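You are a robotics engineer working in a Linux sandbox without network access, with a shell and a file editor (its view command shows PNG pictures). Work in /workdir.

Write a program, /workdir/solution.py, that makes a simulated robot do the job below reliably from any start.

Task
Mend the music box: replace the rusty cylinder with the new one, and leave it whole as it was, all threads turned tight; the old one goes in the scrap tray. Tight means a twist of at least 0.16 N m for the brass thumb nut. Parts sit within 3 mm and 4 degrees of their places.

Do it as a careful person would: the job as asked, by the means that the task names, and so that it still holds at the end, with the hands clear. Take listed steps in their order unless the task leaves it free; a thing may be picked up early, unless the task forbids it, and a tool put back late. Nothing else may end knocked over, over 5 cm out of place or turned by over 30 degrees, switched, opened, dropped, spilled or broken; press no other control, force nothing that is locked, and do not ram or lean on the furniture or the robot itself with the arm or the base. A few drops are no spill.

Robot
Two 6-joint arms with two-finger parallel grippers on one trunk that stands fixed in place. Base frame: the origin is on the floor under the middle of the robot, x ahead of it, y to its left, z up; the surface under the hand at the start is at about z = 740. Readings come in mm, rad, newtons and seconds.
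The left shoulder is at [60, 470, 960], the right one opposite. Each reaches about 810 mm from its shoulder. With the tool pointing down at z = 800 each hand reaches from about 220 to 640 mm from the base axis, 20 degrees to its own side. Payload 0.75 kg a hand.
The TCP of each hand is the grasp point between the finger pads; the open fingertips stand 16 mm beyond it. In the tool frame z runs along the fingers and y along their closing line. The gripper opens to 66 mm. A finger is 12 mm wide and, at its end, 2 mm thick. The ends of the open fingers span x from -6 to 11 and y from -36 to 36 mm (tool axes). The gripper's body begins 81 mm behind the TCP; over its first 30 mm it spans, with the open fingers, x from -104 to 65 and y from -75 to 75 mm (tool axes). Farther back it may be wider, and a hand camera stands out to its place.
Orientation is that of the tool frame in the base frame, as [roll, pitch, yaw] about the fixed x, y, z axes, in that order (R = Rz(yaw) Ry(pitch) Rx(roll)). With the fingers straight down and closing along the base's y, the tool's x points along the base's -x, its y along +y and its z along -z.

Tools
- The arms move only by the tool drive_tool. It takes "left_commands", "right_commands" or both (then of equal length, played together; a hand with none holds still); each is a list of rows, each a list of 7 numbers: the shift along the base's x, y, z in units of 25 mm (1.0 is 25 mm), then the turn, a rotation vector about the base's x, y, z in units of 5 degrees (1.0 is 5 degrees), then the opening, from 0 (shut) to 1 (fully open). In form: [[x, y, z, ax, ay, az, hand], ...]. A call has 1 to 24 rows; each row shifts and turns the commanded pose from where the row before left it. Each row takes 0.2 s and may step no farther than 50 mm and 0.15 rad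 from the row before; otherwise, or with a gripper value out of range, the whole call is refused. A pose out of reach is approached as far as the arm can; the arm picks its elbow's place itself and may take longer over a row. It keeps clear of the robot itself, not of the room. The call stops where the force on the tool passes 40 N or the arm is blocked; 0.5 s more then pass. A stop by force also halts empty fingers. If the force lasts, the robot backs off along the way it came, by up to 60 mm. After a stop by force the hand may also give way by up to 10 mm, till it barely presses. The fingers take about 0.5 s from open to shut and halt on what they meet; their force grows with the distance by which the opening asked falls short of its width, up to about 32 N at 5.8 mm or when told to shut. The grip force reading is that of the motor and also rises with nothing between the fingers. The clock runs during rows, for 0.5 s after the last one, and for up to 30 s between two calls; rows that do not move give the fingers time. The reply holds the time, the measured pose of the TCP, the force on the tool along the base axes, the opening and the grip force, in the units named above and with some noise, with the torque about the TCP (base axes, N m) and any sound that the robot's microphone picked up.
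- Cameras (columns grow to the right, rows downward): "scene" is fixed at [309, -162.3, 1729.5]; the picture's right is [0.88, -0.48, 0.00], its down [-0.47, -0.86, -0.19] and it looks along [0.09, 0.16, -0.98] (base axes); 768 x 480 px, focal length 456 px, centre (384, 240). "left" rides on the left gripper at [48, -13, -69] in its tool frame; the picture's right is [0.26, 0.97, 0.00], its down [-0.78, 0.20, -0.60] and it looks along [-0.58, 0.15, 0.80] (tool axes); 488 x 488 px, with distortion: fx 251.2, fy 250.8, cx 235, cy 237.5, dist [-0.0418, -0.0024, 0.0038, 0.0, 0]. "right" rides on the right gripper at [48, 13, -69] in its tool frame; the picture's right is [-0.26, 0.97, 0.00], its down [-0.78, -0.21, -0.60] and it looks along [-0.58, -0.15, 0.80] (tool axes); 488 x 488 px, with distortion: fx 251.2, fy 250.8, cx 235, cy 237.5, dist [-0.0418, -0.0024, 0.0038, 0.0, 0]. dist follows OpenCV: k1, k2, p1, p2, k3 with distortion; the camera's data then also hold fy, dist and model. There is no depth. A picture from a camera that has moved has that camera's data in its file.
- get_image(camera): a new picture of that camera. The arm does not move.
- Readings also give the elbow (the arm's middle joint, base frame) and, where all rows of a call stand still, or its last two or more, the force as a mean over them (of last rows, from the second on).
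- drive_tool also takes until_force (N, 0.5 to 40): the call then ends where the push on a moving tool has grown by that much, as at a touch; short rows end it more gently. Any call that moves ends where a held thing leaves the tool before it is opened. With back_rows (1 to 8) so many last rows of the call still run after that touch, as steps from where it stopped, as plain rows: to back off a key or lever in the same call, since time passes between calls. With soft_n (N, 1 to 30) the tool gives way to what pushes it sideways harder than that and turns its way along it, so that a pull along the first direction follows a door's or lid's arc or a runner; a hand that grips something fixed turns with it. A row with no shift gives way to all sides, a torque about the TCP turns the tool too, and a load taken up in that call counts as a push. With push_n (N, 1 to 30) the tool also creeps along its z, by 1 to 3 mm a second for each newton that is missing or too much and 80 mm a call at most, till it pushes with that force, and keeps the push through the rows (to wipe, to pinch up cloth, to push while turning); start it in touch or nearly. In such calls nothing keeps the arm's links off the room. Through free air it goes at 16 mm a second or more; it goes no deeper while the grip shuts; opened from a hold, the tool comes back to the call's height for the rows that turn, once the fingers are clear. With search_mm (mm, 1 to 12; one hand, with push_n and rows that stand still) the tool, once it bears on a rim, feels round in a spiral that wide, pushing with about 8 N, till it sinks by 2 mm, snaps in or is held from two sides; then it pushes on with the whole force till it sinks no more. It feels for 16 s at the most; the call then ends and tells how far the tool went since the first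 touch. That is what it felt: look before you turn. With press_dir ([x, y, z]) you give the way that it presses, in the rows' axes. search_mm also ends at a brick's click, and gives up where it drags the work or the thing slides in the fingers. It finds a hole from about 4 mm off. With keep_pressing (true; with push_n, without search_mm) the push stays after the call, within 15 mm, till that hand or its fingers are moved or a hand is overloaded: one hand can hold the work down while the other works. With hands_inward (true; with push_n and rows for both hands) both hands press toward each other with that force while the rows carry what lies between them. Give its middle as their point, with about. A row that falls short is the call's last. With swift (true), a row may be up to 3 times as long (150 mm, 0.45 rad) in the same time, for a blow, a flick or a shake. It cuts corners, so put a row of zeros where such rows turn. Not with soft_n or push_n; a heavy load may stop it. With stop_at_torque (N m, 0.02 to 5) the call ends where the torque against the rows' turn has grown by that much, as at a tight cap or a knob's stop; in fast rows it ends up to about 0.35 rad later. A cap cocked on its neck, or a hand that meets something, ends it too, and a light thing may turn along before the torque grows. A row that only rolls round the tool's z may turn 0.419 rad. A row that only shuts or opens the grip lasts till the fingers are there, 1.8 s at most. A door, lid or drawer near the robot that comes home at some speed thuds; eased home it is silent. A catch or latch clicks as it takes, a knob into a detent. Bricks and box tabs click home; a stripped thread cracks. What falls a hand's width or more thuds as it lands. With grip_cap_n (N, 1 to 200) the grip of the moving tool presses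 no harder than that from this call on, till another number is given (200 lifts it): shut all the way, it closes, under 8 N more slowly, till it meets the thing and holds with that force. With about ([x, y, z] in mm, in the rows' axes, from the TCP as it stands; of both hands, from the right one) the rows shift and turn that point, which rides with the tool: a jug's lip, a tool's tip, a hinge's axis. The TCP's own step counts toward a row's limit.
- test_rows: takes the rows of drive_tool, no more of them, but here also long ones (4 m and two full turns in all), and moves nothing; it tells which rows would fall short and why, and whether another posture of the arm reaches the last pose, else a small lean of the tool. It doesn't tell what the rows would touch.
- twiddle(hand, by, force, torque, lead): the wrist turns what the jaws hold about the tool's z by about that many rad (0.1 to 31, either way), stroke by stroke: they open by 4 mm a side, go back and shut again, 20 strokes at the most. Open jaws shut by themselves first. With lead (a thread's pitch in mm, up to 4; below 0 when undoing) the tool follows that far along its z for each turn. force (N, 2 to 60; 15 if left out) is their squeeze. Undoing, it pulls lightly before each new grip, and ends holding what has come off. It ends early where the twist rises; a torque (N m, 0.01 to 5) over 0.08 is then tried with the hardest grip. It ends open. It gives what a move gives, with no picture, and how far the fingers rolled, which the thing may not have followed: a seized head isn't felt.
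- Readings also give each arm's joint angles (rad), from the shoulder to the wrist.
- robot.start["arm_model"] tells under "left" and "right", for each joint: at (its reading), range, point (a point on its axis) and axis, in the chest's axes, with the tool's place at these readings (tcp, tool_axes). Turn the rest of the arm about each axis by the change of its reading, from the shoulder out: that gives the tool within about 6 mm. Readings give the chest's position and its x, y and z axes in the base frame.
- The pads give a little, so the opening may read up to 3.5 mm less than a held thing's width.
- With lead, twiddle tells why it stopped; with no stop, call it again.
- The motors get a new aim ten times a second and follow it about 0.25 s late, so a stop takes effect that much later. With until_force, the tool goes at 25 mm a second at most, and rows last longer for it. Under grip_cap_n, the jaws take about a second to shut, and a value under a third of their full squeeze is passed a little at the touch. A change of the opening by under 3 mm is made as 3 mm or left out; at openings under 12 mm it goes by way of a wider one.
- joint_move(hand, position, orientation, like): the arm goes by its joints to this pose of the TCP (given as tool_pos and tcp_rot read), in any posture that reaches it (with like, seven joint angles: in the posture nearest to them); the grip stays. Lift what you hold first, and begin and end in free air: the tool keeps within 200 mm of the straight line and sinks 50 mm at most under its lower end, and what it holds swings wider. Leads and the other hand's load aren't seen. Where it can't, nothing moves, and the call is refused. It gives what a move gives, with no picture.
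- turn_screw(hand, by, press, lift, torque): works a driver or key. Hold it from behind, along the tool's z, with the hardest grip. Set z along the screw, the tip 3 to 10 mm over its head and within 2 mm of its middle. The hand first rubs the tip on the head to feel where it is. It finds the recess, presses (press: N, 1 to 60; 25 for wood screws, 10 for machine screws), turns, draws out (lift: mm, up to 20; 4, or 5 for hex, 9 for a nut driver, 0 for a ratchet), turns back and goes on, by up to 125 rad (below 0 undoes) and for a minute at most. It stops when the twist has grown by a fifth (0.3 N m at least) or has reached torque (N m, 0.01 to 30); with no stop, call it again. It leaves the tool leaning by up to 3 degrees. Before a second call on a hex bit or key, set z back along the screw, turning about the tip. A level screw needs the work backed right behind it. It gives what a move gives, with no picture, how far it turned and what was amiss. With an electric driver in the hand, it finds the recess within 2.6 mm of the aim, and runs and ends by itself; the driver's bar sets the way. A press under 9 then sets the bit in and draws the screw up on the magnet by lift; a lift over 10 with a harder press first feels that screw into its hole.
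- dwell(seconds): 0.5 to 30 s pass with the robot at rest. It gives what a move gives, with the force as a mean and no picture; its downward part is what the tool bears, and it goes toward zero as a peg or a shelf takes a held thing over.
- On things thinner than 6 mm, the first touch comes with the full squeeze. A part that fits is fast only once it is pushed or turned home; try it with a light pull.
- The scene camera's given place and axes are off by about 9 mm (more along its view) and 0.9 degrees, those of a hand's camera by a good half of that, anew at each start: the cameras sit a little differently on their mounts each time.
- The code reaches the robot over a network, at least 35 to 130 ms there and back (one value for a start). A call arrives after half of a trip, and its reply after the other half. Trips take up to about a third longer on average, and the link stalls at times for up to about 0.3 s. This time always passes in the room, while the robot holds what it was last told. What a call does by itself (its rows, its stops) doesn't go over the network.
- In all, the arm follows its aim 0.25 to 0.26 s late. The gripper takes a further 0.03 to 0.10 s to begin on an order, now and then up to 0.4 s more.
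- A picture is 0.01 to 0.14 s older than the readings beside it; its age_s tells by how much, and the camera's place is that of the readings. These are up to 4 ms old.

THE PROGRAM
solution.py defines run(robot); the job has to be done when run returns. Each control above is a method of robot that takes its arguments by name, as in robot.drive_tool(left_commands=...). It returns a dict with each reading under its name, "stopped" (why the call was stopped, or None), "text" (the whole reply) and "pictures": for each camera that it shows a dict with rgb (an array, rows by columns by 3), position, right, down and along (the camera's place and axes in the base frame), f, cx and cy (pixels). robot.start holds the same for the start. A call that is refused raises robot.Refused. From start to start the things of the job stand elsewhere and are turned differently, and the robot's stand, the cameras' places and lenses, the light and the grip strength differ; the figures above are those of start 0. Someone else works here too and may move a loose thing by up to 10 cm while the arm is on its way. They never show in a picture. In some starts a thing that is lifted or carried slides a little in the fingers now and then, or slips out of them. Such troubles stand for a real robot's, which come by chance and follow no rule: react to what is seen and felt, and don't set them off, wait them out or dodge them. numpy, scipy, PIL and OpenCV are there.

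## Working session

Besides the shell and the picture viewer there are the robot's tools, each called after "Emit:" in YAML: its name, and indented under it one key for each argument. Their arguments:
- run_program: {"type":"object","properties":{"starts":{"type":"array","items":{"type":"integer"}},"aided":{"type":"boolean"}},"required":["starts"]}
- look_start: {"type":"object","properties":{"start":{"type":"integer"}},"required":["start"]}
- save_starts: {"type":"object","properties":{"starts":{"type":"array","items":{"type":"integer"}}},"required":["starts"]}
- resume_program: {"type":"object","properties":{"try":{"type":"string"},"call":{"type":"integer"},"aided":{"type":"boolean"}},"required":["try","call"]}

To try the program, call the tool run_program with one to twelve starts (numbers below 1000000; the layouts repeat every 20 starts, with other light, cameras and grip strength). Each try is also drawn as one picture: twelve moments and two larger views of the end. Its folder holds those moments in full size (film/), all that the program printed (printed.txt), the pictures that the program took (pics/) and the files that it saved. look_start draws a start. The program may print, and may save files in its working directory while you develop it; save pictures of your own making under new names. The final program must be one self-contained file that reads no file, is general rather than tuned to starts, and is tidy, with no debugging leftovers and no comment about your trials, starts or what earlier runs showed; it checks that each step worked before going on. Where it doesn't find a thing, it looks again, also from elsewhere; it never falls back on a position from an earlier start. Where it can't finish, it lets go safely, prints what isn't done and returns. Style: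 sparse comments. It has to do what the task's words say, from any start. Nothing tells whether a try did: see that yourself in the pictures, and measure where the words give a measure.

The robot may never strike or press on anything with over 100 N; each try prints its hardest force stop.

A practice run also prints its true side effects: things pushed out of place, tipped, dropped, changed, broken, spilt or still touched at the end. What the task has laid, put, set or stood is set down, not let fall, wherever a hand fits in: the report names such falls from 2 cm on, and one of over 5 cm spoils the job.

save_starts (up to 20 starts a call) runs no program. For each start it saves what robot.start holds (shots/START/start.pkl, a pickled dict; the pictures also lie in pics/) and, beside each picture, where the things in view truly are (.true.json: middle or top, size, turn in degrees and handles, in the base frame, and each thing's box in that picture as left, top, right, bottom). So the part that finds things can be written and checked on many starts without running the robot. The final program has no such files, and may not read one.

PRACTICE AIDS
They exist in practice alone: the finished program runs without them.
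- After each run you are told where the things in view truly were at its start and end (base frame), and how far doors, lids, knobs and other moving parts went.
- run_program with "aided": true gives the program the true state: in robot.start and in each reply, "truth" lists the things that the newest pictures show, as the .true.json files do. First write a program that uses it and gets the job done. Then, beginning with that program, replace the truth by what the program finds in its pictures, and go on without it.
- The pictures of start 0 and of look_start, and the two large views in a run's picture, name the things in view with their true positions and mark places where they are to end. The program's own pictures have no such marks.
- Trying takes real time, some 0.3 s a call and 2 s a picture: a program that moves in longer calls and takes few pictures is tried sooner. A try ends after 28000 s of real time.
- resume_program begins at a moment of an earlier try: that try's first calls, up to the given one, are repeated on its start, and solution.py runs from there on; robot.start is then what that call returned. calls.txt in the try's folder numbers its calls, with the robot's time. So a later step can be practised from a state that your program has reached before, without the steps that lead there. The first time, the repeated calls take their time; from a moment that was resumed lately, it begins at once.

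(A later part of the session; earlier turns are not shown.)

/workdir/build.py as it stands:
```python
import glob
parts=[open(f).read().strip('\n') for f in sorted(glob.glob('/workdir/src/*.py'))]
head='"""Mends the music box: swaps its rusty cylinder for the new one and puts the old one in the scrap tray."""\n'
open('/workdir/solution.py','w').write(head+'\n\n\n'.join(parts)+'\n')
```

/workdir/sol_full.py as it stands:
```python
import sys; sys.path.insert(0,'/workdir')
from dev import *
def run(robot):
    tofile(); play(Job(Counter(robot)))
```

```bash
cd /workdir && cat src/e_bench.py
```

```text
# A way to hold a part: the tool's pose in the part's axes, the width held, the opening to go round it,
# and how the closing pads will turn the part.
Grip = collections.namedtuple('Grip', 'cost tool width opening skew', defaults=[Pose()])


class Part:
    """A loose thing. It lies by itself or rides with a carrier: a hand or another part."""

    def __init__(self, name, shape, period, seat=None, rests=(Pose(),), loose=(0, 1, 0)):
        """period: the yaw after which it looks the same; loose: how it can turn between the pads."""
        self.name, self.shape, self.period, self.seat, self.rests = name, shape, period, seat, rests
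        self.loose = np.r_[1, 0, 1, loose]
        self.lever = np.abs(shape.skin[:, 0]).max()
        self.middle = (shape.skin[:, 2].min() + shape.skin[:, 2].max()) / 2 * UP
        self.carrier = self.local = self.grip = None
        self.lost, self.least_share = False, 0.33

    @property
    def pose(self):
        return self.carrier.pose * self.local if self.carrier else self.local

    @property
    def as_held(self):
        return self.grip._replace(cost=0, tool=self.local.inv())

    def set(self, pose, carrier=None):
        self.carrier, self.local = carrier, carrier.pose.inv() * pose if carrier else pose

    def spread(self, size, play=0.0):
        """Freedom to shift by size on its support, and by play off it."""
        turns = np.array([play * (self.shape is not CYLINDER), play, size]) / max(self.lever, 25)
        return np.r_[size, size, play, turns]

    def apart(self, a, b):
        if not self.period:
            return np.linalg.norm(a([0 * UP, 2 * self.middle]) - b([0 * UP, 2 * self.middle]), axis=1).max()
        return np.linalg.norm(a(self.shape.skin) - b(self.shape.skin), axis=1).max()


def backed(pose, distance):
    return pose * Pose((0, 0, -distance))


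def colours(views, points):
    return np.vstack([view.sample(uv)[view.sees(uv)] for view in views for uv in [view.project(points)]])


def drum_hue(views, pose):
    """About 0.2 for rust and 0.6 for brass."""
    c = colours(views, pose(list(itertools.product(range(-28, 39, 6), (-6, 0, 6), [0]))))
    return np.median(np.arctan2(c[:, 1] - c[:, 2], c[:, 0] - c[:, 2])) if len(c) else np.pi


class Bench:
    """What is known of the things on the board, and how the hands get about among them."""

    def __init__(self, robot):
        self.cell = Cell(robot)
        self.case = Part('case', CASE, 2 * np.pi)
        self.cover = Part('cover', COVER, np.pi, COVER_SEAT, loose=(1, 1, 1))
        self.bridge = Part('bridge', BRIDGE, np.pi, BRIDGE_SEAT, BRIDGE_RESTS)
        self.nuts = [Part('thumb nut', NUT, 0, seat, NUT_RESTS, (0, 0, 0)) for seat in NUT_SEATS]
        self.old, self.new = [Part(f'{age} cylinder', CYLINDER, 2 * np.pi, CYLINDER_SEAT, [LYING])
                              for age in ('rusty', 'new')]
        self.tray = Part('scrap tray', TRAY, np.pi)
        self.parts = [self.case, self.cover, self.bridge, *self.nuts, self.old, self.new, self.tray]
        self.overviews, self.bad_spots, self.busy = [], [], None

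    def others(self, *without):
        return [(p.shape, p.pose) for p in self.parts if p.local and not p.lost and p not in without]

    def things(self, *without):
        return [(FITTINGS, Pose()), (BACKDROP, Pose()), (TRUNK, self.cell.base)] + self.others(*without)

    def group(self, part):
        """The part with all that moves along with it."""
        root = self.case if part.carrier is self.case else part
        return [p for p in self.parts if root in (p, p.carrier)]

    def held(self, arm):
        return next((p for p in self.parts if p.carrier is arm), None)

    def nearest_arm(self, point):
        return min(self.cell.arms, key=lambda arm: np.linalg.norm(arm.foot - point[:2]))

    def fit(self, part, views, guess, spread, frame=None):
        along = [p for p in self.group(part) if p is not part and part in (self.case, self.cover)]
        things = [(p.shape, guess * part.pose.inv() * p.pose) for p in along] + self.others(part, *along)
        frame = frame or flat(*guess(part.middle), guess.yaw)
        return Fit(views, part.shape, guess, spread, things + [(FITTINGS, Pose())], frame)

    def floor(self, part, point):
        """The level on which a part would lie there: table, board or tray."""
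        if part.seat and self.tray.local and np.all(np.abs(self.tray.pose.inv()(point)[:2]) < (92, 52)):
            return MAT_Z + TRAY_FLOOR
        return ground(point)

    def guesses(self, part, views, centre, radius):
        """Level poses in which a part might lie near centre: on the board, on the case or in its seat."""
        others, box = self.others(*self.group(part)), (centre[:2] - radius, centre[:2] + radius)
        levels, floor, guesses = [0], self.floor(part, centre), []
        if part is self.cover:
            levels = [0, COVER_SEAT.p[2]] if self.case.local else [COVER_SEAT.p[2]]
        if part.seat and self.case.local and CASE.distance(self.case.pose.inv()([centre]))[0] < radius + 30:
            levels += CASE_LEVELS if part is not self.cover else ()
            seat = self.case.pose * part.seat.raised(6.5 * (part in self.nuts))
            guesses += [seat] if np.abs(seat.p - centre)[:2].max() < radius + 15 else []
        for level in levels:
            found = scan(views, part.shape, [rest.raised(floor + level) for rest in part.rests], *box, part.period,
                         others)[:12]
            found += [guess * flat(0, 0, 0, np.pi) for guess in found[:2] if part.period > np.pi]
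            guesses += [guess.raised(self.floor(part, guess.p) - floor) for guess in found
                        if not level or not self.case.local or clearance([(part.shape, guess)], others) < 4]
        if part is self.new:
            guesses += [flat(*cradle, yaw) for cradle in CRADLES for yaw in (-np.pi / 2, np.pi / 2)
                        if np.abs(cradle - centre)[:2].max() < radius + 15]
        return [guess for guess in guesses if clearance([(part.shape, guess)], others) > -7]

    def search_askew(self, part, views, centre, radius, hints):
        """Matches for a part that leans on something. As they are free to turn, they count for a little less."""
        things, fits = self.things(part), []

        def gap(pose):
            return min(clearance([(part.shape, pose)], things), headroom([(part.shape, pose)]))

        found = scan(views[-1:], part.shape, [pose.raised(MAT_Z) for pose in LEANING[part.shape]],
                     centre[:2] - radius, centre[:2] + radius, part.period, self.others(part), 4)
        found = [guess for guess in found[:50] if abs(gap(guess)) < 16][:10]
        for guess in [*hints, *found, *(guess * flat(0, 0, 0, np.pi) for guess in found[:3] if part.period > np.pi)]:
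            sight = unit(views[-1].pose.p - guess(part.middle))
            across = unit(np.cross(sight, guess.R[:, 0]))
            fit = self.fit(part, views, guess, (5, 5, 12, 0.15 * (part.shape is not CYLINDER), 0.12, 0.05),
                           Pose(guess(part.middle), np.c_[np.cross(across, sight), across, sight]))
            fit.share -= 0.05
            fits += [fit] if abs(gap(fit.pose)) < 7 else []
        return fits

    def search(self, part, views, centre, radius, hints=()):
        """Matches for a part near centre, the best first, one for each place."""
        def merit(fit):
            return fit.share * min(fit.count / (0.45 * len(part.shape.points)), 1)

        guesses = self.guesses(part, views, centre, radius) if views else []
        fits = [self.fit(part, views, guess, part.spread(5)) for guess in guesses]
        if views and part.local and part.shape in LEANING and all(merit(f) < 0.47 for f in fits):
            hints = [*hints, *(fit.pose for fit in sorted(fits, key=merit)[-2:])]
            fits += self.search_askew(part, views, centre, min(radius, 130), hints)
        if part.shape is CYLINDER:
            fits = [f for f in fits if abs(drum_hue(views, f.pose) - (0.07 if part is self.old else 0.77)) < 0.35]
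        taken, matches = [pose(part.middle) for shape, pose in self.others(part) if shape is part.shape], []
        for fit in sorted(fits, key=merit, reverse=True):
            if all(np.linalg.norm(fit.pose(part.middle) - point) > 18 for point in taken):
                taken.append(fit.pose(part.middle))
                matches.append(fit)
        return matches

    def accept(self, part, fit, least):
        if fit.share < least or fit.count < 40:
            return False
        pose = fit.pose
        if part.local and part.period == np.pi and abs(wrap(pose.yaw - part.pose.yaw)) > np.pi / 2:
            pose = pose * flat(0, 0, 0, np.pi)
        if part.carrier is self.case:
            under = pose * part.local.inv()
            self.case.set(flat(*under.p[:2], self.case.pose.p[2], under.yaw))
        part.set(pose, part.carrier)
        part.lost = False
        return True

    def look_at(self, arm, point, distance, turn=0.0, slant=-0.2):
        """Takes a picture in which the point lies clear of the fingers."""
        held = self.held(arm)
        movers = [(hand_shape(round(FULL_OPEN)), Pose())] + ([(held.shape, held.local)] if held else [])
        leans = sorted(np.arange(-0.2, 0.7, 0.16), key=lambda lean: abs(lean - slant))
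        for more, swing, lean in itertools.product((0, 40, 80), (turn, turn / 2), leans):
            tool = hand_down((0, 0, 0), arm.bearing(point) + swing, lean)
            tool.p = point - (distance + more) * unit(tool.R @ (-0.25, 0, 1)) - tool(arm.mount().p)
            tool.p[2] = max(tool.p[2], 815 if self.case.local and not (held or self.cover.lost) else 905)
            if arm.stretch(tool) < 570 and arm.joints_for(tool) is not None and clearance(
                    [(shape, tool * at) for shape, at in movers], self.things(held)) > 18:
                arm.grip = 0.0 if held else 1.0
                self.travel(arm, tool)
                return [arm.look()]
        return []

    def examine(self, arm, part, fit):
        """Looks at a match from above and from two sides. Gives the best match there with the pictures."""
        views = []
        for turn, slant in ((0, -0.2), (1.1, 0.28), (-1.1, 0.28)):
            point = fit.pose(part.middle)
            views += self.look_at(arm, point, 130 + 0.6 * part.lever, turn, slant)
            fit = next(iter(self.search(part, views, point, 26, [fit.pose])), None)
            if fit is None or fit.share < 0.27:
                return []
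        askew = self.fit(part, views, fit.pose, part.spread(6, 10))
        askew = self.fit(part, views, askew.pose, part.spread(3, 4))
        askew.share -= 0.07
        return [(askew if askew.share > fit.share and fit.share < 0.45 else fit, views)]

    def find(self, arm, part, centre, radius, views=()):
        """Searches near centre, then all over the board, asking less as it goes on. Gives close pictures."""
        views, tried, matches = list(views), [], []
        board = sorted(itertools.product((-90, 90), range(-350, 560, 180), [MAT_Z]),
                       key=lambda place: np.linalg.norm(place - centre))
        places = [(centre, None)] * bool(views) + [(centre + (dx, dy, 0), turn) for dx, dy, turn in (
            (0, 0, 0), (40, -60, 0.6), (40, 60, -0.6), (-80, 0, 0))] + [(np.array(place), 0) for place in board]
        for n, (place, turn) in enumerate(places):
            if turn is not None:
                arm = arm if self.held(arm) or n < 4 else self.handiest(place)
                views = views[-1:] + self.look_at(arm, place, 230 + 0.6 * part.lever, turn)
            least = max((0.41 if part.period else 0.45) - 0.025 * n, 0.33)
            for fit in self.search(part, views, place, max(radius, min(50 * n, 180)))[:3]:
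                point = fit.pose(part.middle)
                if fit.share > 0.3 and all(np.linalg.norm(point - other) > 20 for other in tried):
                    tried.append(point)
                    matches += self.examine(arm if self.held(arm) else self.handiest(point), part, fit)
                for match, close in sorted(matches, key=lambda item: -item[0].share):
                    if self.accept(part, match, least):
                        return close
        raise Failed(f'the {part.name} is not to be found')

    def handiest(self, point):
        """The hand at work, unless the point lies too far from it."""
        if self.busy and np.linalg.norm(self.busy.foot - point[:2]) < 600:
            return self.busy
        return self.nearest_arm(point)

    def track(self, arm, part, size=4.0, view=None):
        """Looks at a resting part, or at the case it sits in. Tells how far off it was thought to be."""
        part = part if part is self.cover else part.carrier or part
        view, before = view or arm.look(), part.pose
        fit = self.fit(part, [view], before, part.spread(size)).temper(part.spread(0.4))
        if fit.share < 0.4:
            wide = self.fit(part, [view], before, part.spread(14))
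            fit = wide if wide.share > fit.share + 0.06 else fit
        if self.accept(part, fit, part.least_share - 0.07 * (self.held(arm) is self.cover)):
            return part.apart(part.pose, before)
        self.find(arm, part, before(part.middle) * (1, 1, 0) + MAT_Z * UP, 120, [view])
        if part.apart(part.pose, fit.pose) < 2:
            part.least_share = max(fit.share - 0.05, 0.15)
        return np.inf

    def feel(self, arm):
        part = self.held(arm)
        if part and arm.opening < part.grip.width - 5:
            part.set(part.pose)
            part.lost = True
            raise Failed(f'the {part.name} has slipped from the fingers')

    def inspect(self, arm, view):
        """Finds how the held part sits in the fingers."""
        self.feel(arm)
        part = self.held(arm)
        fit = self.fit(part, [view], part.pose, part.loose * (2, 0, 3, 0.02, 0.05, 0.05), view.tool)
        fit.temper((0.6, 0, 4.0, 0.005, 0.008, 0.008))
        if fit.share < 0.45:
            wide = self.fit(part, [view], part.pose, part.loose * (8, 0, 8, 0.05, 0.3, 0.15), view.tool)
            fit = wide if wide.share > fit.share + 0.05 else fit
        if fit.share > 0.25:
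            part.set(fit.pose, arm)

    def route(self, arm, stops, q, movers):
        """The least gap on straight ways from joints q through these poses."""
        things, least = self.things(self.held(arm)), 40.0
        for stop in stops:
            a, goal = arm.true_chain(q)[0], arm.joints_for(stop)
            n = int(max(np.linalg.norm(stop.p - a.p) / 15, np.abs(goal - q).max() / 0.12)) + 2
            for t in np.linspace(0, 1, n):
                tool = Pose(a.p + t * (stop.p - a.p), arm.true_chain(q + t * (goal - q))[0].R)
                placed = [(shape, tool * at) for shape, at in movers]
                least = min(least, clearance(placed, things, 20), headroom(placed))
            q = goal
        return least

    def travel(self, arm, goal):
        """Goes to a pose by the lowest way that keeps the hand and its load clear of everything."""
        if arm.joints_for(goal) is None:
            raise Failed(f'the {arm.name} hand cannot reach its work')
        if self.busy not in (None, arm):
            self.retire(self.busy)
        part, start, self.busy = self.held(arm), arm.pose, arm
        movers = [(hand_shape(round(max(arm.opening, arm.grip * FULL_OPEN))), Pose())]
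        movers += [(part.shape, part.local)] if part else []
        stops = [goal]
        if self.route(arm, stops, arm.q, movers) < 12:
            for level in np.arange(max(start.p[2], goal.p[2]), 1050, 12):
                stops = [self.above(arm, start, level), self.above(arm, goal, level), goal]
                if self.route(arm, stops[1:2], arm.joints_for(stops[0]), movers) > 14:
                    break
        for stop in stops:
            if np.abs(stop.minus(arm.pose) / [3, 3, 3, 0.02, 0.02, 0.02]).max() > 1:
                stopped = arm.move(stop, step=20.0 if part else 30.0)
                self.feel(arm)
                if stopped:
                    raise Failed(f'the {arm.name} hand was stopped on its way')

    def above(self, arm, pose, level):
        """The pose lifted to a level, and drawn in as far as the arm's reach asks."""
        pose = pose.raised(level - pose.p[2])
        for _ in range(40):
            if arm.stretch(pose) < 594 and arm.joints_for(pose) is not None:
                return pose
            pose = pose.moved(np.r_[unit(arm.foot - pose.p[:2]) * (4 if arm.stretch(pose) > 400 else -4), 0])
        raise Failed(f'the {arm.name} hand finds no way')

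    def retire(self, arm):
        arm.grip = 1.0
        self.travel(arm, self.cell.base * hand_down((300, 330 if arm is self.cell.left else -330, 1000), 0))

    def effort(self, arm, part, pose, grip, room=0):
        """What speaks against a grip on a part at a pose: a stretched arm, or other things close to the hand."""
        tool = pose * grip.tool
        hand = [(hand_shape(round(grip.opening + room)), tool)]
        q = arm.joints_for(tool) if arm.stretch(tool.raised(50)) < 597 and headroom(hand) > 0.5 else None
        if q is None:
            return np.inf
        gap = min(clearance(hand, self.things(part), 8), headroom(hand))
        cramp = np.maximum(0.25 - np.minimum(q - arm.limits[:, 0], arm.limits[:, 1] - q), 0).sum()
        cramp += 3 * max(0.4 - q[4], 0)
        return (max(arm.stretch(tool) - 540, 0) / 25) ** 2 + max(6 - gap, 0) ** 2 / 6 + 14 * max(-gap, 0) + 10 * cramp

    def best_grip(self, arm, part, grips, poses, room=0):
        """The grip that costs least at all these poses of the part, with its cost."""
        least, best = np.inf, grips[0]
        for grip in sorted(grips, key=lambda grip: grip.cost):
            if grip.cost < least:
                cost = grip.cost + sum(self.effort(arm, part, pose, grip, room) for pose in poses)
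                least, best = min((least, best), (cost, grip), key=lambda item: item[0])
        return least, best

    def reach_for(self, arm, part, grips, then=()):
        """Puts the open fingers round a part, looking again on the way. then: poses it is to be brought to."""
        tilt, blocked = part.pose.tilt, 0
        for _ in range(6):
            cost, grip = self.best_grip(arm, part, grips, [part.pose, *then])
            if cost > 100 or blocked > 2 or abs(part.pose.tilt - tilt) > 0.25:
                break
            arm.grip, part.grip = 1.0, grip
            self.travel(arm, self.within_reach(arm, part.pose * grip.tool, 60))
            if self.track(arm, part) > 10:
                continue
            arm.grip = grip.opening / FULL_OPEN
            arm.move(backed(part.pose * grip.tool, 26), step=12.0)
            if self.track(arm, part, 2.0) > 5:
                continue
            roomy = self.effort(arm, part, part.pose, grip) < 5
            if self.approach(arm, part.pose * grip.tool, 13.0 if roomy else 24.0):
                return
            arm.move(backed(part.pose * grip.tool, 30), step=6.0)
            alike = [g.width == grip.width and np.abs(g.tool.R - grip.tool.R).max() < 0.15 for g in grips]
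            grips, blocked = [g._replace(cost=g.cost + 8 * same) for g, same in zip(grips, alike)], blocked + 1
        raise Failed(f'the {arm.name} hand does not get round the {part.name}')

    def within_reach(self, arm, tool, distance):
        return self.above(arm, backed(tool, distance), backed(tool, distance).p[2])

    def close(self, arm, part):
        arm.set_grip(0)
        if abs(arm.opening - part.grip.width) > 3:
            arm.rest()
        return abs(arm.opening - part.grip.width) < 3

    def back_off(self, arm, opening):
        arm.set_grip(opening)
        arm.move(self.within_reach(arm, arm.pose, 35), step=12.0)
        arm.grip = 1.0
        arm.move(self.within_reach(arm, arm.pose, 25))

    def let_go(self, arm, part, pose=None, carrier=None):
        part.set(pose or part.pose, carrier)
        self.back_off(arm, part.grip.opening)

    def pick(self, arm, part, grips, then=(), rise=25):
        for _ in range(4):
            self.reach_for(arm, part, grips, then)
            if self.close(arm, part):
                off = (arm.pose.inv() * part.pose * part.grip.tool).minus(Pose())
                part.set(arm.pose * Pose().moved(off * part.loose) * part.grip.skew * part.grip.tool.inv(), arm)
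                self.inspect(arm, arm.look())
                return self.lift(arm, rise)
            self.back_off(arm, max(part.grip.opening, arm.opening + 6))
        raise Failed(f'the fingers do not close on the {part.name}')

    def lift(self, arm, rise):
        start, part = arm.pose, self.held(arm)
        for height, step in ((min(rise, 16), 3.0), (rise, 12.0)):
            if start.p[2] + height > arm.pose.p[2] + 4:
                stopped = arm.move(self.above(arm, start, start.p[2] + height), step=step)
                self.feel(arm)
                if stopped:
                    arm.move(start, step=3.0)
                    self.let_go(arm, part)
                    raise Failed(f'the {part.name} does not come free')

    def creep(self, arm, goal, way=-UP, push=3.5, guided=1.0, beyond=4.0, play=0 * UP):
        """Goes on to a pose in short steps, till something holds the hand back by push. Tells how far is left.

        On the last, guided stretch it steers only along the direction play."""
        friction, force, left = [0.0], 0.0, (goal.p - arm.pose.p) @ way
        for _ in range(60):
            if force > push or left < -beyond:
                break
            e = goal.minus(arm.pose) - np.r_[left * way, 0, 0, 0]
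            step = 0.6 * e * (np.abs(e) > [0.3, 0.3, 0.3, 0.009, 0.009, 0.003]) * (force < 2.5)
            if left <= guided:
                step = np.r_[step[:3] @ play * play, 0, 0, 0]
            stopped = arm.nudge(step + np.r_[np.clip(left / 3, 1.2, 2.5) * way, 0, 0, 0])
            self.feel(arm)
            left, before = (goal.p - arm.pose.p) @ way, left
            if stopped:
                return left
            force = -arm.force @ way - max(np.median(friction[-5:]), 0)
            if before - left > 0.8 and force < push + 3:
                friction.append(-arm.force @ way)
                force = 0.0
        if force > 2:
            arm.nudge(np.r_[(1 - force) / 2.2 * way, 0, 0, 0])
        return left

    def approach(self, arm, goal, distance=9.0):
        """Brings the open fingers the last way to a pose; tells whether nothing was in their way."""
        return (arm.move(backed(goal, distance), step=4.0) is None
                and self.creep(arm, goal, goal.R[:, 2], 6.0, 0.0, -0.9) < 1.5)

    def clutter(self, points):
        """The share of these points at which the first pictures do not show plain wood."""
        c = colours(self.overviews, points)
        plain = (c[:, 0] > 1.08 * c[:, 2]) & (c[:, 1] > c[:, 2]) | (c[:, 1] > 240)
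        return 1 - plain.sum() / max(len(c), len(points) / 2)

    def free_spot(self, part, near, turns, holds, keep_free=(), rest=None):
        """A roomy place near a point where the part can lie, and where each (arm, grips) can get at it."""
        things, skin = self.things(part) + self.bad_spots + list(keep_free), part.shape.skin
        rest = rest or part.rests[0]
        taken = np.vstack([pose(shape.skin) for shape, pose in things])
        taken = cKDTree(taken[taken[:, 2] < MAT_Z + rest(skin)[:, 2].max() + 12, :2])
        outline = skin[::len(skin) // 40]
        ranked = []
        for x, y, turn in itertools.product(range(-170, 171, 12), range(-400, 600, 12), turns):
            if all(230 < np.hypot(*(arm.foot - (x, y))) < 570 for arm, _ in holds):
                spot = flat(x, y, ground((x, y)), part.pose.yaw + turn) * rest
                out = off_mat(spot(outline))
                if out.max() < -10 or (part is self.cover and out.min() > 12):
                    room = min(taken.query(spot(outline)[:, :2], distance_upper_bound=40)[0].min(),
                               np.abs(out).min() + 18)
                    cost = np.hypot(*(near[:2] - (x, y))) + 30 * abs(turn) + 0.3 * max(40 - room, 0) ** 2
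                    ranked += [(cost, spot)] if room > 8 else []
        best = (np.inf, None)
        for cost, spot in sorted(ranked, key=lambda item: item[0]):
            cost += 1000 * self.clutter(spot(outline * (1.1, 1.1, 0))) if off_mat(spot.p) > 0 else 0
            if cost < best[0] and clearance([(part.shape, spot)], things) > 6:
                cost += 40 * sum(self.best_grip(arm, part, grips, [spot], 14)[0] for arm, grips in holds)
                best = min(best, (cost, spot), key=lambda item: item[0])
        if best[1] is None:
            raise Failed(f'there is no room to put the {part.name} down')
        return best[1]

    def put(self, arm, part, spot):
        """Sets the held part down, lets go and looks where it has come to rest."""
        self.travel(arm, spot.raised(25) * part.local.inv())
        self.inspect(arm, arm.look())
        tool = spot * part.local.inv()
        reached = arm.joints_for(tool.raised(9)) is not None
        if reached:
            arm.move(tool.raised(9), step=4.0)
        if not reached or self.creep(arm, tool) > 6:
            self.bad_spots.append((part.shape, spot))
            self.lift(arm, 25)
            raise Failed(f'something is in the way of the {part.name}')
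        part.set(spot.moved(part.pose.minus(spot) * (1, 1, 0, 0, 0, 1)))
        if part is self.bridge and spot.tilt > 0.05:
            # The loosened fingers draw the tilted bridge up and over its balance.
            arm.set_grip(part.grip.width + 4.5)
            drawn = arm.pose.moved(-20 * unit(arm.pose.R[:, 2] * (1, 1, 0)))
            arm.move(self.above(arm, drawn, drawn.p[2] + 9), step=4.0)
        self.let_go(arm, part)
        if spot.tilt < 0.05:
            self.track(arm, part)
        else:
            self.find(arm, part, spot.p, 60, [arm.look()])

    def seat(self, arm, part, entry, clear, rest=0.0, yaw=0.0):
        """Lowers the held part onto its seat in the case. It enters at height entry and comes to rest at rest."""
        def goal(height, trial=(0, 0, 0)):
            seat = flat(*trial[:2], height) * part.seat * flat(0, 0, 0, yaw + trial[2] / part.lever)
            return self.case.pose * seat * part.local.inv()

        def check(size):
            view = arm.look()
            self.inspect(arm, view)
            return self.track(arm, self.case, size, view) < 6

        for trial in 1.1 * np.vstack([np.zeros((2, 3)), np.kron(np.eye(3)[[1, 0, 2]], [[1], [-1]])]):
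            if np.linalg.norm((goal(0).p - arm.pose.p)[:2]) > 8:
                self.travel(arm, goal(clear))
                if not check(4.0):
                    continue
            arm.move(goal(entry + 13, trial), step=5.0)
            if check(2.0):
                play = self.case.pose.R[:, 0] * (part.shape is CYLINDER)
                left = self.creep(arm, goal(rest, trial), push=7.0, guided=entry - rest + 0.6, play=play)
                if left < 1.4 + (entry - rest) / 8:
                    return
                self.lift(arm, entry + 22 - rest - left)
        raise Failed(f'the {part.name} does not go into its place')

    def install(self, arm, part, entry, clear):
        """Seats the held part, lets go and looks whether it lies in its place."""
        self.seat(arm, part, entry, clear)
        self.let_go(arm, part, self.case.pose * part.seat, self.case)
        views, case = [arm.look()], self.case
        self.accept(case, self.fit(case, views, case.pose, case.spread(2)).temper(case.spread(0.4)), 0.36)
        fit = self.fit(part, views, part.pose, part.spread(3, 4)).temper(part.spread(0.5, 0.3) + (1.5, 0, 0, 0, 0, 0))
        if fit.share < 0.3 or part.apart(fit.pose, part.pose) > 2.2:
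            part.set(fit.pose)
            self.find(arm, part, part.pose.p, 40, views)
            if part.apart(part.pose, case.pose * part.seat) > 2.2:
                raise Failed(f'the {part.name} does not lie in its place')
            part.set(case.pose * part.seat, case)
```

```bash
cd /workdir && cat src/c_sight.py src/d_parts.py; cat digest.py
```

```text
class Shape:
    """A part in its own axes: convex solids that hide things, and the edges it is known by."""

    def __init__(self):
        self.solids, self.points, self.tangents, self.flanks = [], [], [], []
        self.skin = np.zeros((0, 3))

    def solid(self, corners):
        hull = ConvexHull(corners)
        self.solids.append(np.unique(hull.equations.round(6), axis=0))
        pairs = {tuple(sorted(pair)) for face in hull.simplices for pair in itertools.combinations(face, 2)}
        skin = np.vstack([self.skin] + [np.linspace(a, b, int(np.linalg.norm(b - a) / 5) + 2)
                                        for a, b in hull.points[np.array(sorted(pairs))]])
        self.skin = skin[np.unique(np.round(skin / 2.5), axis=0, return_index=True)[1]]
        return self

    def box(self, xs, ys, zs):
        return self.solid(list(itertools.product(xs, ys, zs)))

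    def line(self, a, b, gap=2.0):
        a, b = np.array(a, float), np.array(b, float)
        n = max(int(np.linalg.norm(b - a) / gap), 2)
        self.points += list(a + (b - a) * ((np.arange(n) + 0.5) / n)[:, None])
        self.tangents += [unit(b - a)] * n
        return self

    def frame(self, xs, ys, z, cut=0.5, gap=2.0):
        for x in xs:
            self.line((x, ys[0] + cut, z), (x, ys[1] - cut, z), gap)
        for y in ys:
            self.line((xs[0] + cut, y, z), (xs[1] - cut, y, z), gap)
        return self

    def block(self, xs, ys, zs, gap=2.0, foot=False):
        self.box(xs, ys, zs).frame(xs, ys, zs[1], gap=gap)
        for x, y in itertools.product(xs, ys):
            self.line((x, y, zs[0] + 0.5), (x, y, zs[1] - 0.5), gap)
        return self.frame(xs, ys, zs[0], gap=gap) if foot else self

    def ring(self, centre, radius, axis=2, gap=1.5):
        out = spokes(axis, max(int(2 * np.pi * radius / gap), 12))
        self.points += list(centre + radius * out)
        self.tangents += list(np.cross(np.eye(3)[axis], out))
        return self

    def drum(self, a, b, radius, ends=(0, 1), gap=1.5):
        a, b = np.array(a, float), np.array(b, float)
        axis = np.abs(b - a).argmax()
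        self.solid(np.vstack([a + radius * spokes(axis, 16), b + radius * spokes(axis, 16)]))
        self.flanks.append((a, b, radius, gap))
        for end in ends:
            self.ring((a, b)[end], radius, axis, gap)
        return self

    def edges(self, eye):
        """Edge points and their directions, as seen from eye."""
        flanks = Shape()
        for a, b, radius, gap in self.flanks:
            axis = unit(b - a)
            out = eye - a - axis * ((eye - a) @ axis)
            k = radius / max(np.linalg.norm(out), 1e-6)
            for side in (1, -1) if k < 0.9 else ():
                d = radius * (k * unit(out) + side * np.sqrt(1 - k * k) * np.cross(axis, unit(out)))
                flanks.line(a + d, b + d, gap)
        return np.array(self.points + flanks.points), np.array(self.tangents + flanks.tangents)

    def hides(self, points, eye, margin=-0.25):
        hidden = np.zeros(len(points), bool)
        for faces in self.solids:
            start = points @ faces[:, :3].T + faces[:, 3] - margin
            rate = (eye - points) @ faces[:, :3].T
            t = -start / np.where(np.abs(rate) < 1e-9, 1e-9, rate)
            hidden |= np.where(rate <= -1e-9, t, 0).max(1) < np.minimum(np.where(rate > -1e-9, t, 1).min(1), 1)
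        return hidden

    def distance(self, points):
        """At most the distance from each point to the shape; below zero inside it."""
        starts = np.cumsum([0] + [len(faces) for faces in self.solids[:-1]])
        faces = np.vstack(self.solids)
        return np.maximum.reduceat(points @ faces[:, :3].T + faces[:, 3], starts, axis=1).min(1)


def clearance(movers, things, enough=40.0):
    """The least gap between two lists of (shape, pose), up to enough."""
    least = enough
    for pair in itertools.product(movers, things):
        for (a, at), (b, where) in (pair, pair[::-1]):
            points = (where.inv() * at)(a.skin)
            points = points[np.all((points > b.skin.min(0) - enough) & (points < b.skin.max(0) + enough), axis=1)]
            if len(points):
                least = min(least, b.distance(points).min())
    return least


def headroom(movers):
    """How far the lowest point of a list of (shape, pose) is above what lies under it, board or table."""
    points = np.vstack([pose(shape.skin) for shape, pose in movers])
    return (points[:, 2] - np.where(off_mat(points) > 5, TABLE_Z, MAT_Z)).min()


def spokes(axis, n):
    a = 2 * np.pi * np.arange(n) / n
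    return np.roll(np.c_[np.zeros(n), np.cos(a), np.sin(a)], axis, 1)


@functools.lru_cache(None)
def hand_shape(opening, whole=True):
    shape = Shape()
    for corners in finger_corners(opening):
        shape.solid(corners)
    if whole:
        shape.box((-104, 65), (-75, 75), (-81, -180)).box((25, 75), (-38, 38), (-52, -81))
    return shape


class Sighting:
    """The visible edges of a part in one view, with the picture's contrast across each."""

    def __init__(self, view, shape, pose, others, reach):
        eye = view.pose.p
        points, tangents = shape.edges(pose.inv()(eye))
        world = pose(points)
        uv = view.project(world)
        keep = view.contains(uv, 4) & (unit(world - eye) @ view.pose.R[:, 2] > 0.45)
        keep[keep] = ~shape.hides(points[keep], pose.inv()(eye))
        fingers = (hand_shape(round(view.opening), False), view.tool, 0.3)
        for other, where, margin in [(s, p, -0.25) for s, p in others] + [fingers]:
            keep[keep] = ~other.hides(where.inv()(world[keep]), where.inv()(eye), margin)
        self.view, self.points, self.uv = view, points[keep], uv[keep]
        along = view.project(pose(self.points + 0.1 * tangents[keep])) - self.uv
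        self.normals = unit(along[:, ::-1] * [-1, 1])
        self.steps = np.arange(-reach, reach + 0.01, 0.5)
        self.contrast = np.zeros((len(self.points), len(self.steps)))
        if len(self.points):
            across = self.uv[:, None] + np.arange(-reach - 1.5, reach + 1.51, 0.5)[:, None] * self.normals[:, None]
            profile = sum(view.sample(across + k * unit(along)[:, None]) for k in (-1.5, 0, 1.5)) / 3
            step = (profile[:, 6:] + profile[:, 5:-1] + profile[:, 4:-2]
                    - profile[:, :-6] - profile[:, 1:-5] - profile[:, 2:-4]) / 3
            across = across[:, 3:-3]
            self.contrast = np.linalg.norm(step, axis=2) / view.sample(across, view.light) * view.contains(across, 1)

    def offsets(self, pose):
        return ((self.view.project(pose(self.points)) - self.uv) * self.normals).sum(1)

    def slopes(self, pose):
        at = self.offsets(pose)
        return np.stack([(self.offsets(pose.moved(d * 1e-3)) - at) * 1e3 for d in np.eye(6)], 1)

    def peaks(self):
        c = self.contrast
        left, mid, right = c[:, :-2], c[:, 1:-1], c[:, 2:]
        is_peak = (mid > left) & (mid >= right) & (mid > 0.06)
        where = self.steps[1:-1] + 0.25 * (left - right) / np.minimum(left - 2 * mid + right, -1e-6)
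        return where, is_peak * mid / (mid + 0.15)


class Fit:
    """A part's pose as matched to its edges in some views, with how well it matches."""

    def __init__(self, views, shape, guess, spread, others=(), frame=None):
        """spread: how far the guess may be off along and about the axes of frame (by default its own)."""
        frame, spread = frame or guess, np.array(spread, float)
        basis = np.kron(np.eye(2), frame.R)
        basis[:3, 3:] = np.cross(frame.R.T, guess.p - frame.p).T
        basis = (basis * spread)[:, spread > 0]
        self.pose, self.share, self.count = guess, 0.0, 0
        x = self.search(views, shape, others, basis)
        for widths in ((2.0, 1.5, 1.2), (1.0, 0.8, 0.8)):
            self.pose = guess.moved(basis @ x)
            seen = [Sighting(view, shape, self.pose, others, 4) for view in views]
            where, strength = [np.vstack(a) for a in zip(*[s.peaks() for s in seen])]
            J, x0 = np.vstack([s.slopes(self.pose) for s in seen]) @ basis, x.copy()
            for width in np.repeat(widths, 3):
                e = where - (J @ (x - x0))[:, None]
                w = strength * np.exp(-0.5 * (e / width) ** 2)
                w /= w.sum(1, keepdims=True) + 0.25
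                info = J.T @ (J * w.sum(1)[:, None]) + np.eye(len(x))
                x = x + np.linalg.solve(info, J.T @ (w * e).sum(1) - x)
        self.pose = guess.moved(basis @ x)
        hits = (strength * np.exp(-0.5 * (e / 0.8) ** 2)).max(1, initial=0)
        self.count, self.share = len(e), hits.sum() / max(len(e), 10)
        self.guess, self.basis, self.spread, self.x, self.info = guess, basis, spread, x, info

    def temper(self, drift):
        """Weighs the match against a guess that is good to drift, unless the part has plainly moved."""
        prior = np.diag((np.array(drift)[self.spread > 0] / self.spread[self.spread > 0]) ** 2)
        surprise = np.linalg.solve(prior + 25 * np.linalg.inv(self.info), self.x)
        if self.x @ surprise < 12:
            self.pose = self.guess.moved(self.basis @ prior @ surprise)
        return self

    def search(self, views, shape, others, basis):
        """Tries poses all over the spread, closing in on the best."""
        seen = [Sighting(view, shape, self.pose, others, 1) for view in views]
        J = np.vstack([s.slopes(self.pose) for s in seen]) @ basis
        n = basis.shape[1]
        if len(J) < 10:
            return np.zeros(n)
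        reach = int(np.clip(1.5 * np.linalg.norm(J, axis=1).max(), 4, 60))
        contrast = np.vstack([Sighting(view, shape, self.pose, others, reach).contrast for view in views])
        every = max(len(J) // 250, 1)
        contrast, J = (contrast / (contrast + 0.2))[::every].astype(np.float32), J[::every]
        rng, rows = np.random.default_rng(0), np.arange(len(J))
        xs = np.vstack([np.zeros(n), rng.uniform(-1.2, 1.2, (1500, n))])
        for size in (0.25, 0.12, 0.06, 0.03, 0):
            blurred = cv2.GaussianBlur(contrast, (0, 0), max(size * reach / 2, 1.0), sigmaY=0.01)
            index = np.clip(np.round(2 * (xs @ J.T + reach)).astype(int), 0, 4 * reach)
            score = blurred[rows, index].mean(1) - 0.01 * (xs ** 2).sum(1)
            best = xs[np.argsort(-score)[:20]]
            xs = np.vstack([best, (best + size * rng.normal(size=(30, 20, n)) * 0.7).reshape(-1, n)])
        return best[0]


def edge_map(views, xs, ys, z, others):
    """Seen from above at one level: how strong an edge is for each of eight directions."""
    X, Y = np.meshgrid(xs, ys, indexing='ij')
    points = np.dstack([X, Y, np.full_like(X, z)])
    total, weight = np.zeros((8,) + X.shape, np.float32), np.zeros(X.shape, np.float32)
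    for view in views:
        uv = view.project(points)
        rays = unit(points - view.pose.p)
        seen = view.sees(uv) & (rays @ view.pose.R[:, 2] > 0.45) & (rays[..., 2] < -0.4)
        for other, where in others:
            if where(other.skin)[:, 2].max() > z:
                seen[seen] = ~other.hides(where.inv()(points[seen]), where.inv()(view.pose.p), 1.0)
        image, light = view.sample(uv), view.sample(uv, view.light)
        bare = cv2.erode(is_blue(image).astype(np.uint8), np.ones((3, 3), np.uint8)) > 0
        gx, gy = cv2.Sobel(image, -1, 0, 1) / 4, cv2.Sobel(image, -1, 1, 0) / 4
        r = np.array([np.linalg.norm(gx * np.cos(a) + gy * np.sin(a), axis=2) for a in np.arange(8) * np.pi / 8])
        r = np.maximum(r - 1.5 * np.roll(r, 4, 0), 0) / light * ~bare
        total += np.array([cv2.dilate(m, np.ones((2, 2), np.uint8)) for m in r / (r + 0.12)]) * seen
        weight += seen
    return np.array([cv2.GaussianBlur(m, (0, 0), 0.8) for m in (total + 0.001) / (weight + 0.01)])


def scan(views, shape, rests, low, high, symmetry, others, cell=2):
    """Likely poses between two corners on the mat, the best first, of a part that lies like one of rests."""
    pad = int(max(np.linalg.norm(rest(shape.skin)[:, :2], axis=1).max() for rest in rests) / cell) + 2
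    xs, ys = [np.arange(a - pad * cell, b + pad * cell, 2.0) for a, b in zip(low, high)]
    n, found = cell // 2, []
    nx, ny = len(xs[::n]) - 2 * pad, len(ys[::n]) - 2 * pad

    @functools.cache
    def edges_at(z):
        maps = [cv2.dilate(m, np.ones((n, n)), anchor=(0, 0)) for m in edge_map(views, xs, ys, z, others)]
        return (255 * np.array(maps)[:, ::n, ::n]).astype(np.uint16)

    for rest in rests:
        eye, up = rest.inv()(rest.p + 1e4 * UP), rest.R.T @ UP
        points, tangents = shape.edges(eye)
        keep = (np.abs(tangents @ up) < 0.6) & ~shape.hides(points, eye) & (shape.distance(points + 3 * up) > 0.3)
        every = max(keep.sum() // 90, 1)
        points, tangents = rest(points[keep][::every]), tangents[keep][::every] @ rest.R.T
        maps = [edges_at(z) for z in 1.5 * cell * np.round(points[:, 2] / cell / 1.5)]
        period = symmetry if abs(up[2]) > 0.99 else 2 * np.pi
        yaws = np.linspace(0, period, max(int(period * pad / 2.5), 1), endpoint=False)
        scores = np.zeros((len(yaws), nx, ny), np.uint16)
        for score, yaw in zip(scores, yaws):
            index = pad + np.round(points @ rot(yaw * UP).T / cell).astype(int)
            bins = np.round((np.arctan2(tangents[:, 1], tangents[:, 0]) + yaw) * 8 / np.pi + 4).astype(int) % 8
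            for (i, j, _), level, direction in zip(index, maps, bins):
                score += level[direction, i:i + nx, j:j + ny]
        for _ in range(6 if symmetry else 3):
            k, i, j = np.unravel_index(scores.argmax(), scores.shape)
            pose = flat(xs[n * (i + pad)], ys[n * (j + pad)], 0, yaws[k]) * rest
            found.append((scores[k, i, j] / len(points), pose))
            near = np.abs(wrap(yaws - yaws[k], period or 1)) < max(0.3, 8 / pad)
            scores[near, max(i - 5, 0):i + 6, max(j - 5, 0):j + 6] = 0
    return [pose for _, pose in sorted(found, key=lambda item: -item[0])]
def case_shape():
    s = Shape().block((-118.5, 118.5), (-59.6, 59.6), (0, 37.5), 5).block((-112, 112), (-51.8, 51.8), (39, 45.2), 4)
    s.block((-33, 43), (-44, -2), (67.3, 69.3), 3).block((-33, 43), (-44, -24), (45, 67.3), 3)
    s.drum((-66, -28, 45), (-66, -28, 62), 16, gap=2.5).box((118, 143), (-20, 20), (2, 38))
    for k in (-1, 0, 1):
        s.ring(np.array([5.1 + 27 * k, -34, 69.8]), 3.4)
    for k in (-1, 1):
        s.block(sorted((47 * k, 93.7 * k)), (0.3, 23.7), (45, 72), 3, foot=True)
        s.drum((82 * k, 12, 72), (82 * k, 12, 84), 3, (), 1.0)
    return s


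def cover_shape():
    s = Shape().block((-119.1, 119.1), (-59.1, 59.1), (0, 70), 4, foot=True)
    s.solids, s.skin = [], s.skin[:0]
    for k in (-1, 1):
        s.box(sorted((113 * k, 119.1 * k)), (-59.1, 59.1), (0, 70))
        s.box((-119.1, 119.1), sorted((53 * k, 59.1 * k)), (0, 70))
        s.box(sorted((104 * k, 119.1 * k)), (-59.1, 59.1), (65, 70))
        s.box((-119.1, 119.1), sorted((44 * k, 59.1 * k)), (65, 70))
        s.frame(sorted((16 * k, 104 * k)), (-44, 44), 70, cut=7, gap=3)
    return s.box((-16, 16), (-59.1, 59.1), (65, 70)).drum((0, 0, 84), (0, 0, 91.5), 10, (1,), 1.0)


def bridge_shape():
    s = Shape().block((-53, 53), (-5.7, 5.7), (15.3, 23.5), foot=True)
    for k in (-1, 1):
        s.block(sorted((47.1 * k, 93.9 * k)), (-11.8, 11.8), (0.2, 4.6), foot=True)
        s.block(sorted((47.5 * k, 53 * k)), (-5.7, 5.7), (4.6, 23.5))
        s.ring(np.array([82 * k, 0, 4.8]), 3.5, gap=1.0)
    return s


def nut_shape():
    s = Shape().drum((0, 0, 15.8), (0, 0, 26), 13.0, (0,), 1.0).drum((0, 0, 0), (0, 0, 15.8), 7.35, (0,), 1.0)
    s.solid(np.vstack([12.25 * spokes(2, 16) + 26.9 * UP, 20 * UP]))
    return s.ring(26.9 * UP, 12.25, gap=1.0).ring(26.9 * UP, 3.1, gap=0.6)


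def cylinder_shape():
    s = Shape().drum((-33.2, 0, 0), (43.2, 0, 0), 12.9).drum((-45, 0, 0), (-39.8, 0, 0), 15.7)
    return s.drum((-58.5, 0, 0), (58.5, 0, 0), 3)


def tray_shape():
    s = Shape().box((-90, 90), (-50, 50), (0, 4)).frame((-94.5, 94.5), (-53.9, 53.9), 25, cut=14, gap=4)
    for out in spokes(2, 24):
        s.points.append(np.sign(out) * (80.5, 39.9, 0) + 14 * out + 25 * UP)
        s.tangents.append(np.cross(UP, out))
    for k in (-1, 1):
        s.box(sorted((92 * k, 94 * k)), (-54, 54), (0, 25)).box((-94, 94), sorted((52 * k, 54 * k)), (0, 25))
    return s


def fittings_shape():
    """The cradles and pegs that are fixed on the board."""
    s = Shape()
    for x, y in itertools.product((-80, -20), (-177, -283)):
        s.box((x - 11.5, x + 11.5), (y - 5, y + 5), (MAT_Z, MAT_Z + 25))
    for y in (-45, 45):
        s.box((-94, -86), (y - 4, y + 4), (MAT_Z, MAT_Z + 9))
    return s


def tipped(shape, roll=0.0, pitch=0.0):
    """The pose in which a shape, turned like this, touches level ground about the origin."""
    R = rot([0, pitch, 0]) @ rot([roll, 0, 0])
    skin = shape.skin @ R.T
    return Pose((*-(skin.min(0) + skin.max(0))[:2] / 2, -skin[:, 2].min()), R)


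def leaning(shape, rolls, pitches, highest):
    """Poses in which a fallen shape might lie on or against other things."""
    poses = [tipped(shape, *turn).raised(z) for *turn, z in itertools.product(rolls, pitches, range(0, 101, 20))]
    return [pose for pose in poses if pose(shape.skin)[:, 2].max() < highest]


CASE, COVER, BRIDGE, NUT, CYLINDER = case_shape(), cover_shape(), bridge_shape(), nut_shape(), cylinder_shape()
TRAY, FITTINGS = tray_shape(), fittings_shape()
TRUNK = Shape().box((60, 185), (-640, 640), (740, 812))
BACKDROP = Shape().solid([(x, y, z) for x, z in ((190, 740), (325, 1040), (345, 740)) for y in (-270, 270)])
COVER_SEAT, BRIDGE_SEAT = Pose((0, 0, 39)), Pose((0, 12, 72))
CYLINDER_SEAT = Pose((0, 12, 68.3), rot([-0.56, 0, 0]))
NUT_SEATS = [Pose((-82, 12, 77)), Pose((82, 12, 77))]
CASE_LEVELS, TRAY_FLOOR = (45.2, 71.0), 5.0
CRADLES = np.array([(-80, -230, MAT_Z + 21), (-20, -230, MAT_Z + 21)])
LYING = Pose((0, 0, 14.0), rot([0, 0.023, 0]))
NUT_RESTS = [tipped(NUT, pitch=angle) for angle in (0, 1.231, np.pi / 2, np.pi)]
BRIDGE_RESTS = [Pose(), tipped(BRIDGE, 1.883), tipped(BRIDGE, np.pi)]
LEANING = {BRIDGE: leaning(BRIDGE, (0, 1.883, -1.883, np.pi), (0, 0.2, 0.4, 0.6), 110),
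           CYLINDER: leaning(CYLINDER, [0], (0, 0.25, -0.25, 0.5, -0.5), 115),
           COVER: leaning(COVER, 0.2 * np.arange(-4, 5), (0, 0.17, 0.34, 0.5), 195)}
"""short digest of a run's log: python3 digest.py 029_start200"""
import sys,re,glob
for pat in sys.argv[1:]:
  for d in sorted(glob.glob(f'/workdir/runs/{pat}*')):
    print('=====',d[14:]); out=[]
    for l in open(d+'/log.txt'):
        l=l.rstrip()
        m=re.match(r'   fit v(\d+) (.{8}) s(\S+) share (\S+) n +(\d+) d (.*)',l)
        if m:
            d_=[float(x) for x in m[6].replace('|','').split()]; s=float(m[3]); sh=float(m[4])
            if s!=5 and s!=1.5 and (max(map(abs,d_[:3]))>4 or max(map(abs,d_[3:]))>4 or sh<.27): out.append('[v%s %s s%g %.2f %s]'%(m[1],m[2].strip(),s,sh,' '.join('%.0f'%x for x in d_)))
        elif l.startswith('== checkpoint'): w=l.split(); print(w[2],w[4],' '.join(out),end=' | '); out=[]
        elif 'stopped' in l and 'torque' not in l: out.append('STOP '+l.split()[0]+l[l.index('stopped')+7:][:70])
        elif l.startswith(' > reach_for'): out.append('R')
        elif l.startswith(' > find'): out.append('FIND')
        elif l.startswith(' < creep'):
            x=float(l.split()[-1])
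            if abs(x)>1.5: out.append('left%.1f'%x)
        elif l.startswith('height'): out.append('h%.1f'%float(l.split()[1]))
        elif l.startswith('twists'): out.append('tw'+' '.join(l[l.index('[')+1:l.index(']')].split()[-3:])+' g'+l.split()[-1])
        elif l.startswith('  look'):
            w=l.split()
            if int(w[3])<100 or float(w[4])<.75: out.append('(%s grid %s %s)'%(w[1],w[3],w[4]))
        elif l.startswith('! examine'): out.append('ex '+' '.join(l[10:l.index('[')].split()[-3:]))
        elif l.startswith('! found'): out.append('' if 'tilt 0' in l or l.endswith('tilt 1') else l)
        elif l.startswith('! installed'): out.append('off'+l.split()[-5]+'/'+l.split()[-3])
        elif l.startswith('! case'): out.append('case'+'/'.join(re.findall(r'0\.\d+',l)))
        elif l.startswith(('FAILED','step','!')): out.append(l)
    print(' '.join(out))
```

```bash
cd /workdir && python3 build.py && cp solution.py cand_066.py && cp sol_full.py solution.py && awk 'length>120' cand_066.py | head; wc -l cand_066.py
```

```text
2013 cand_066.py
```

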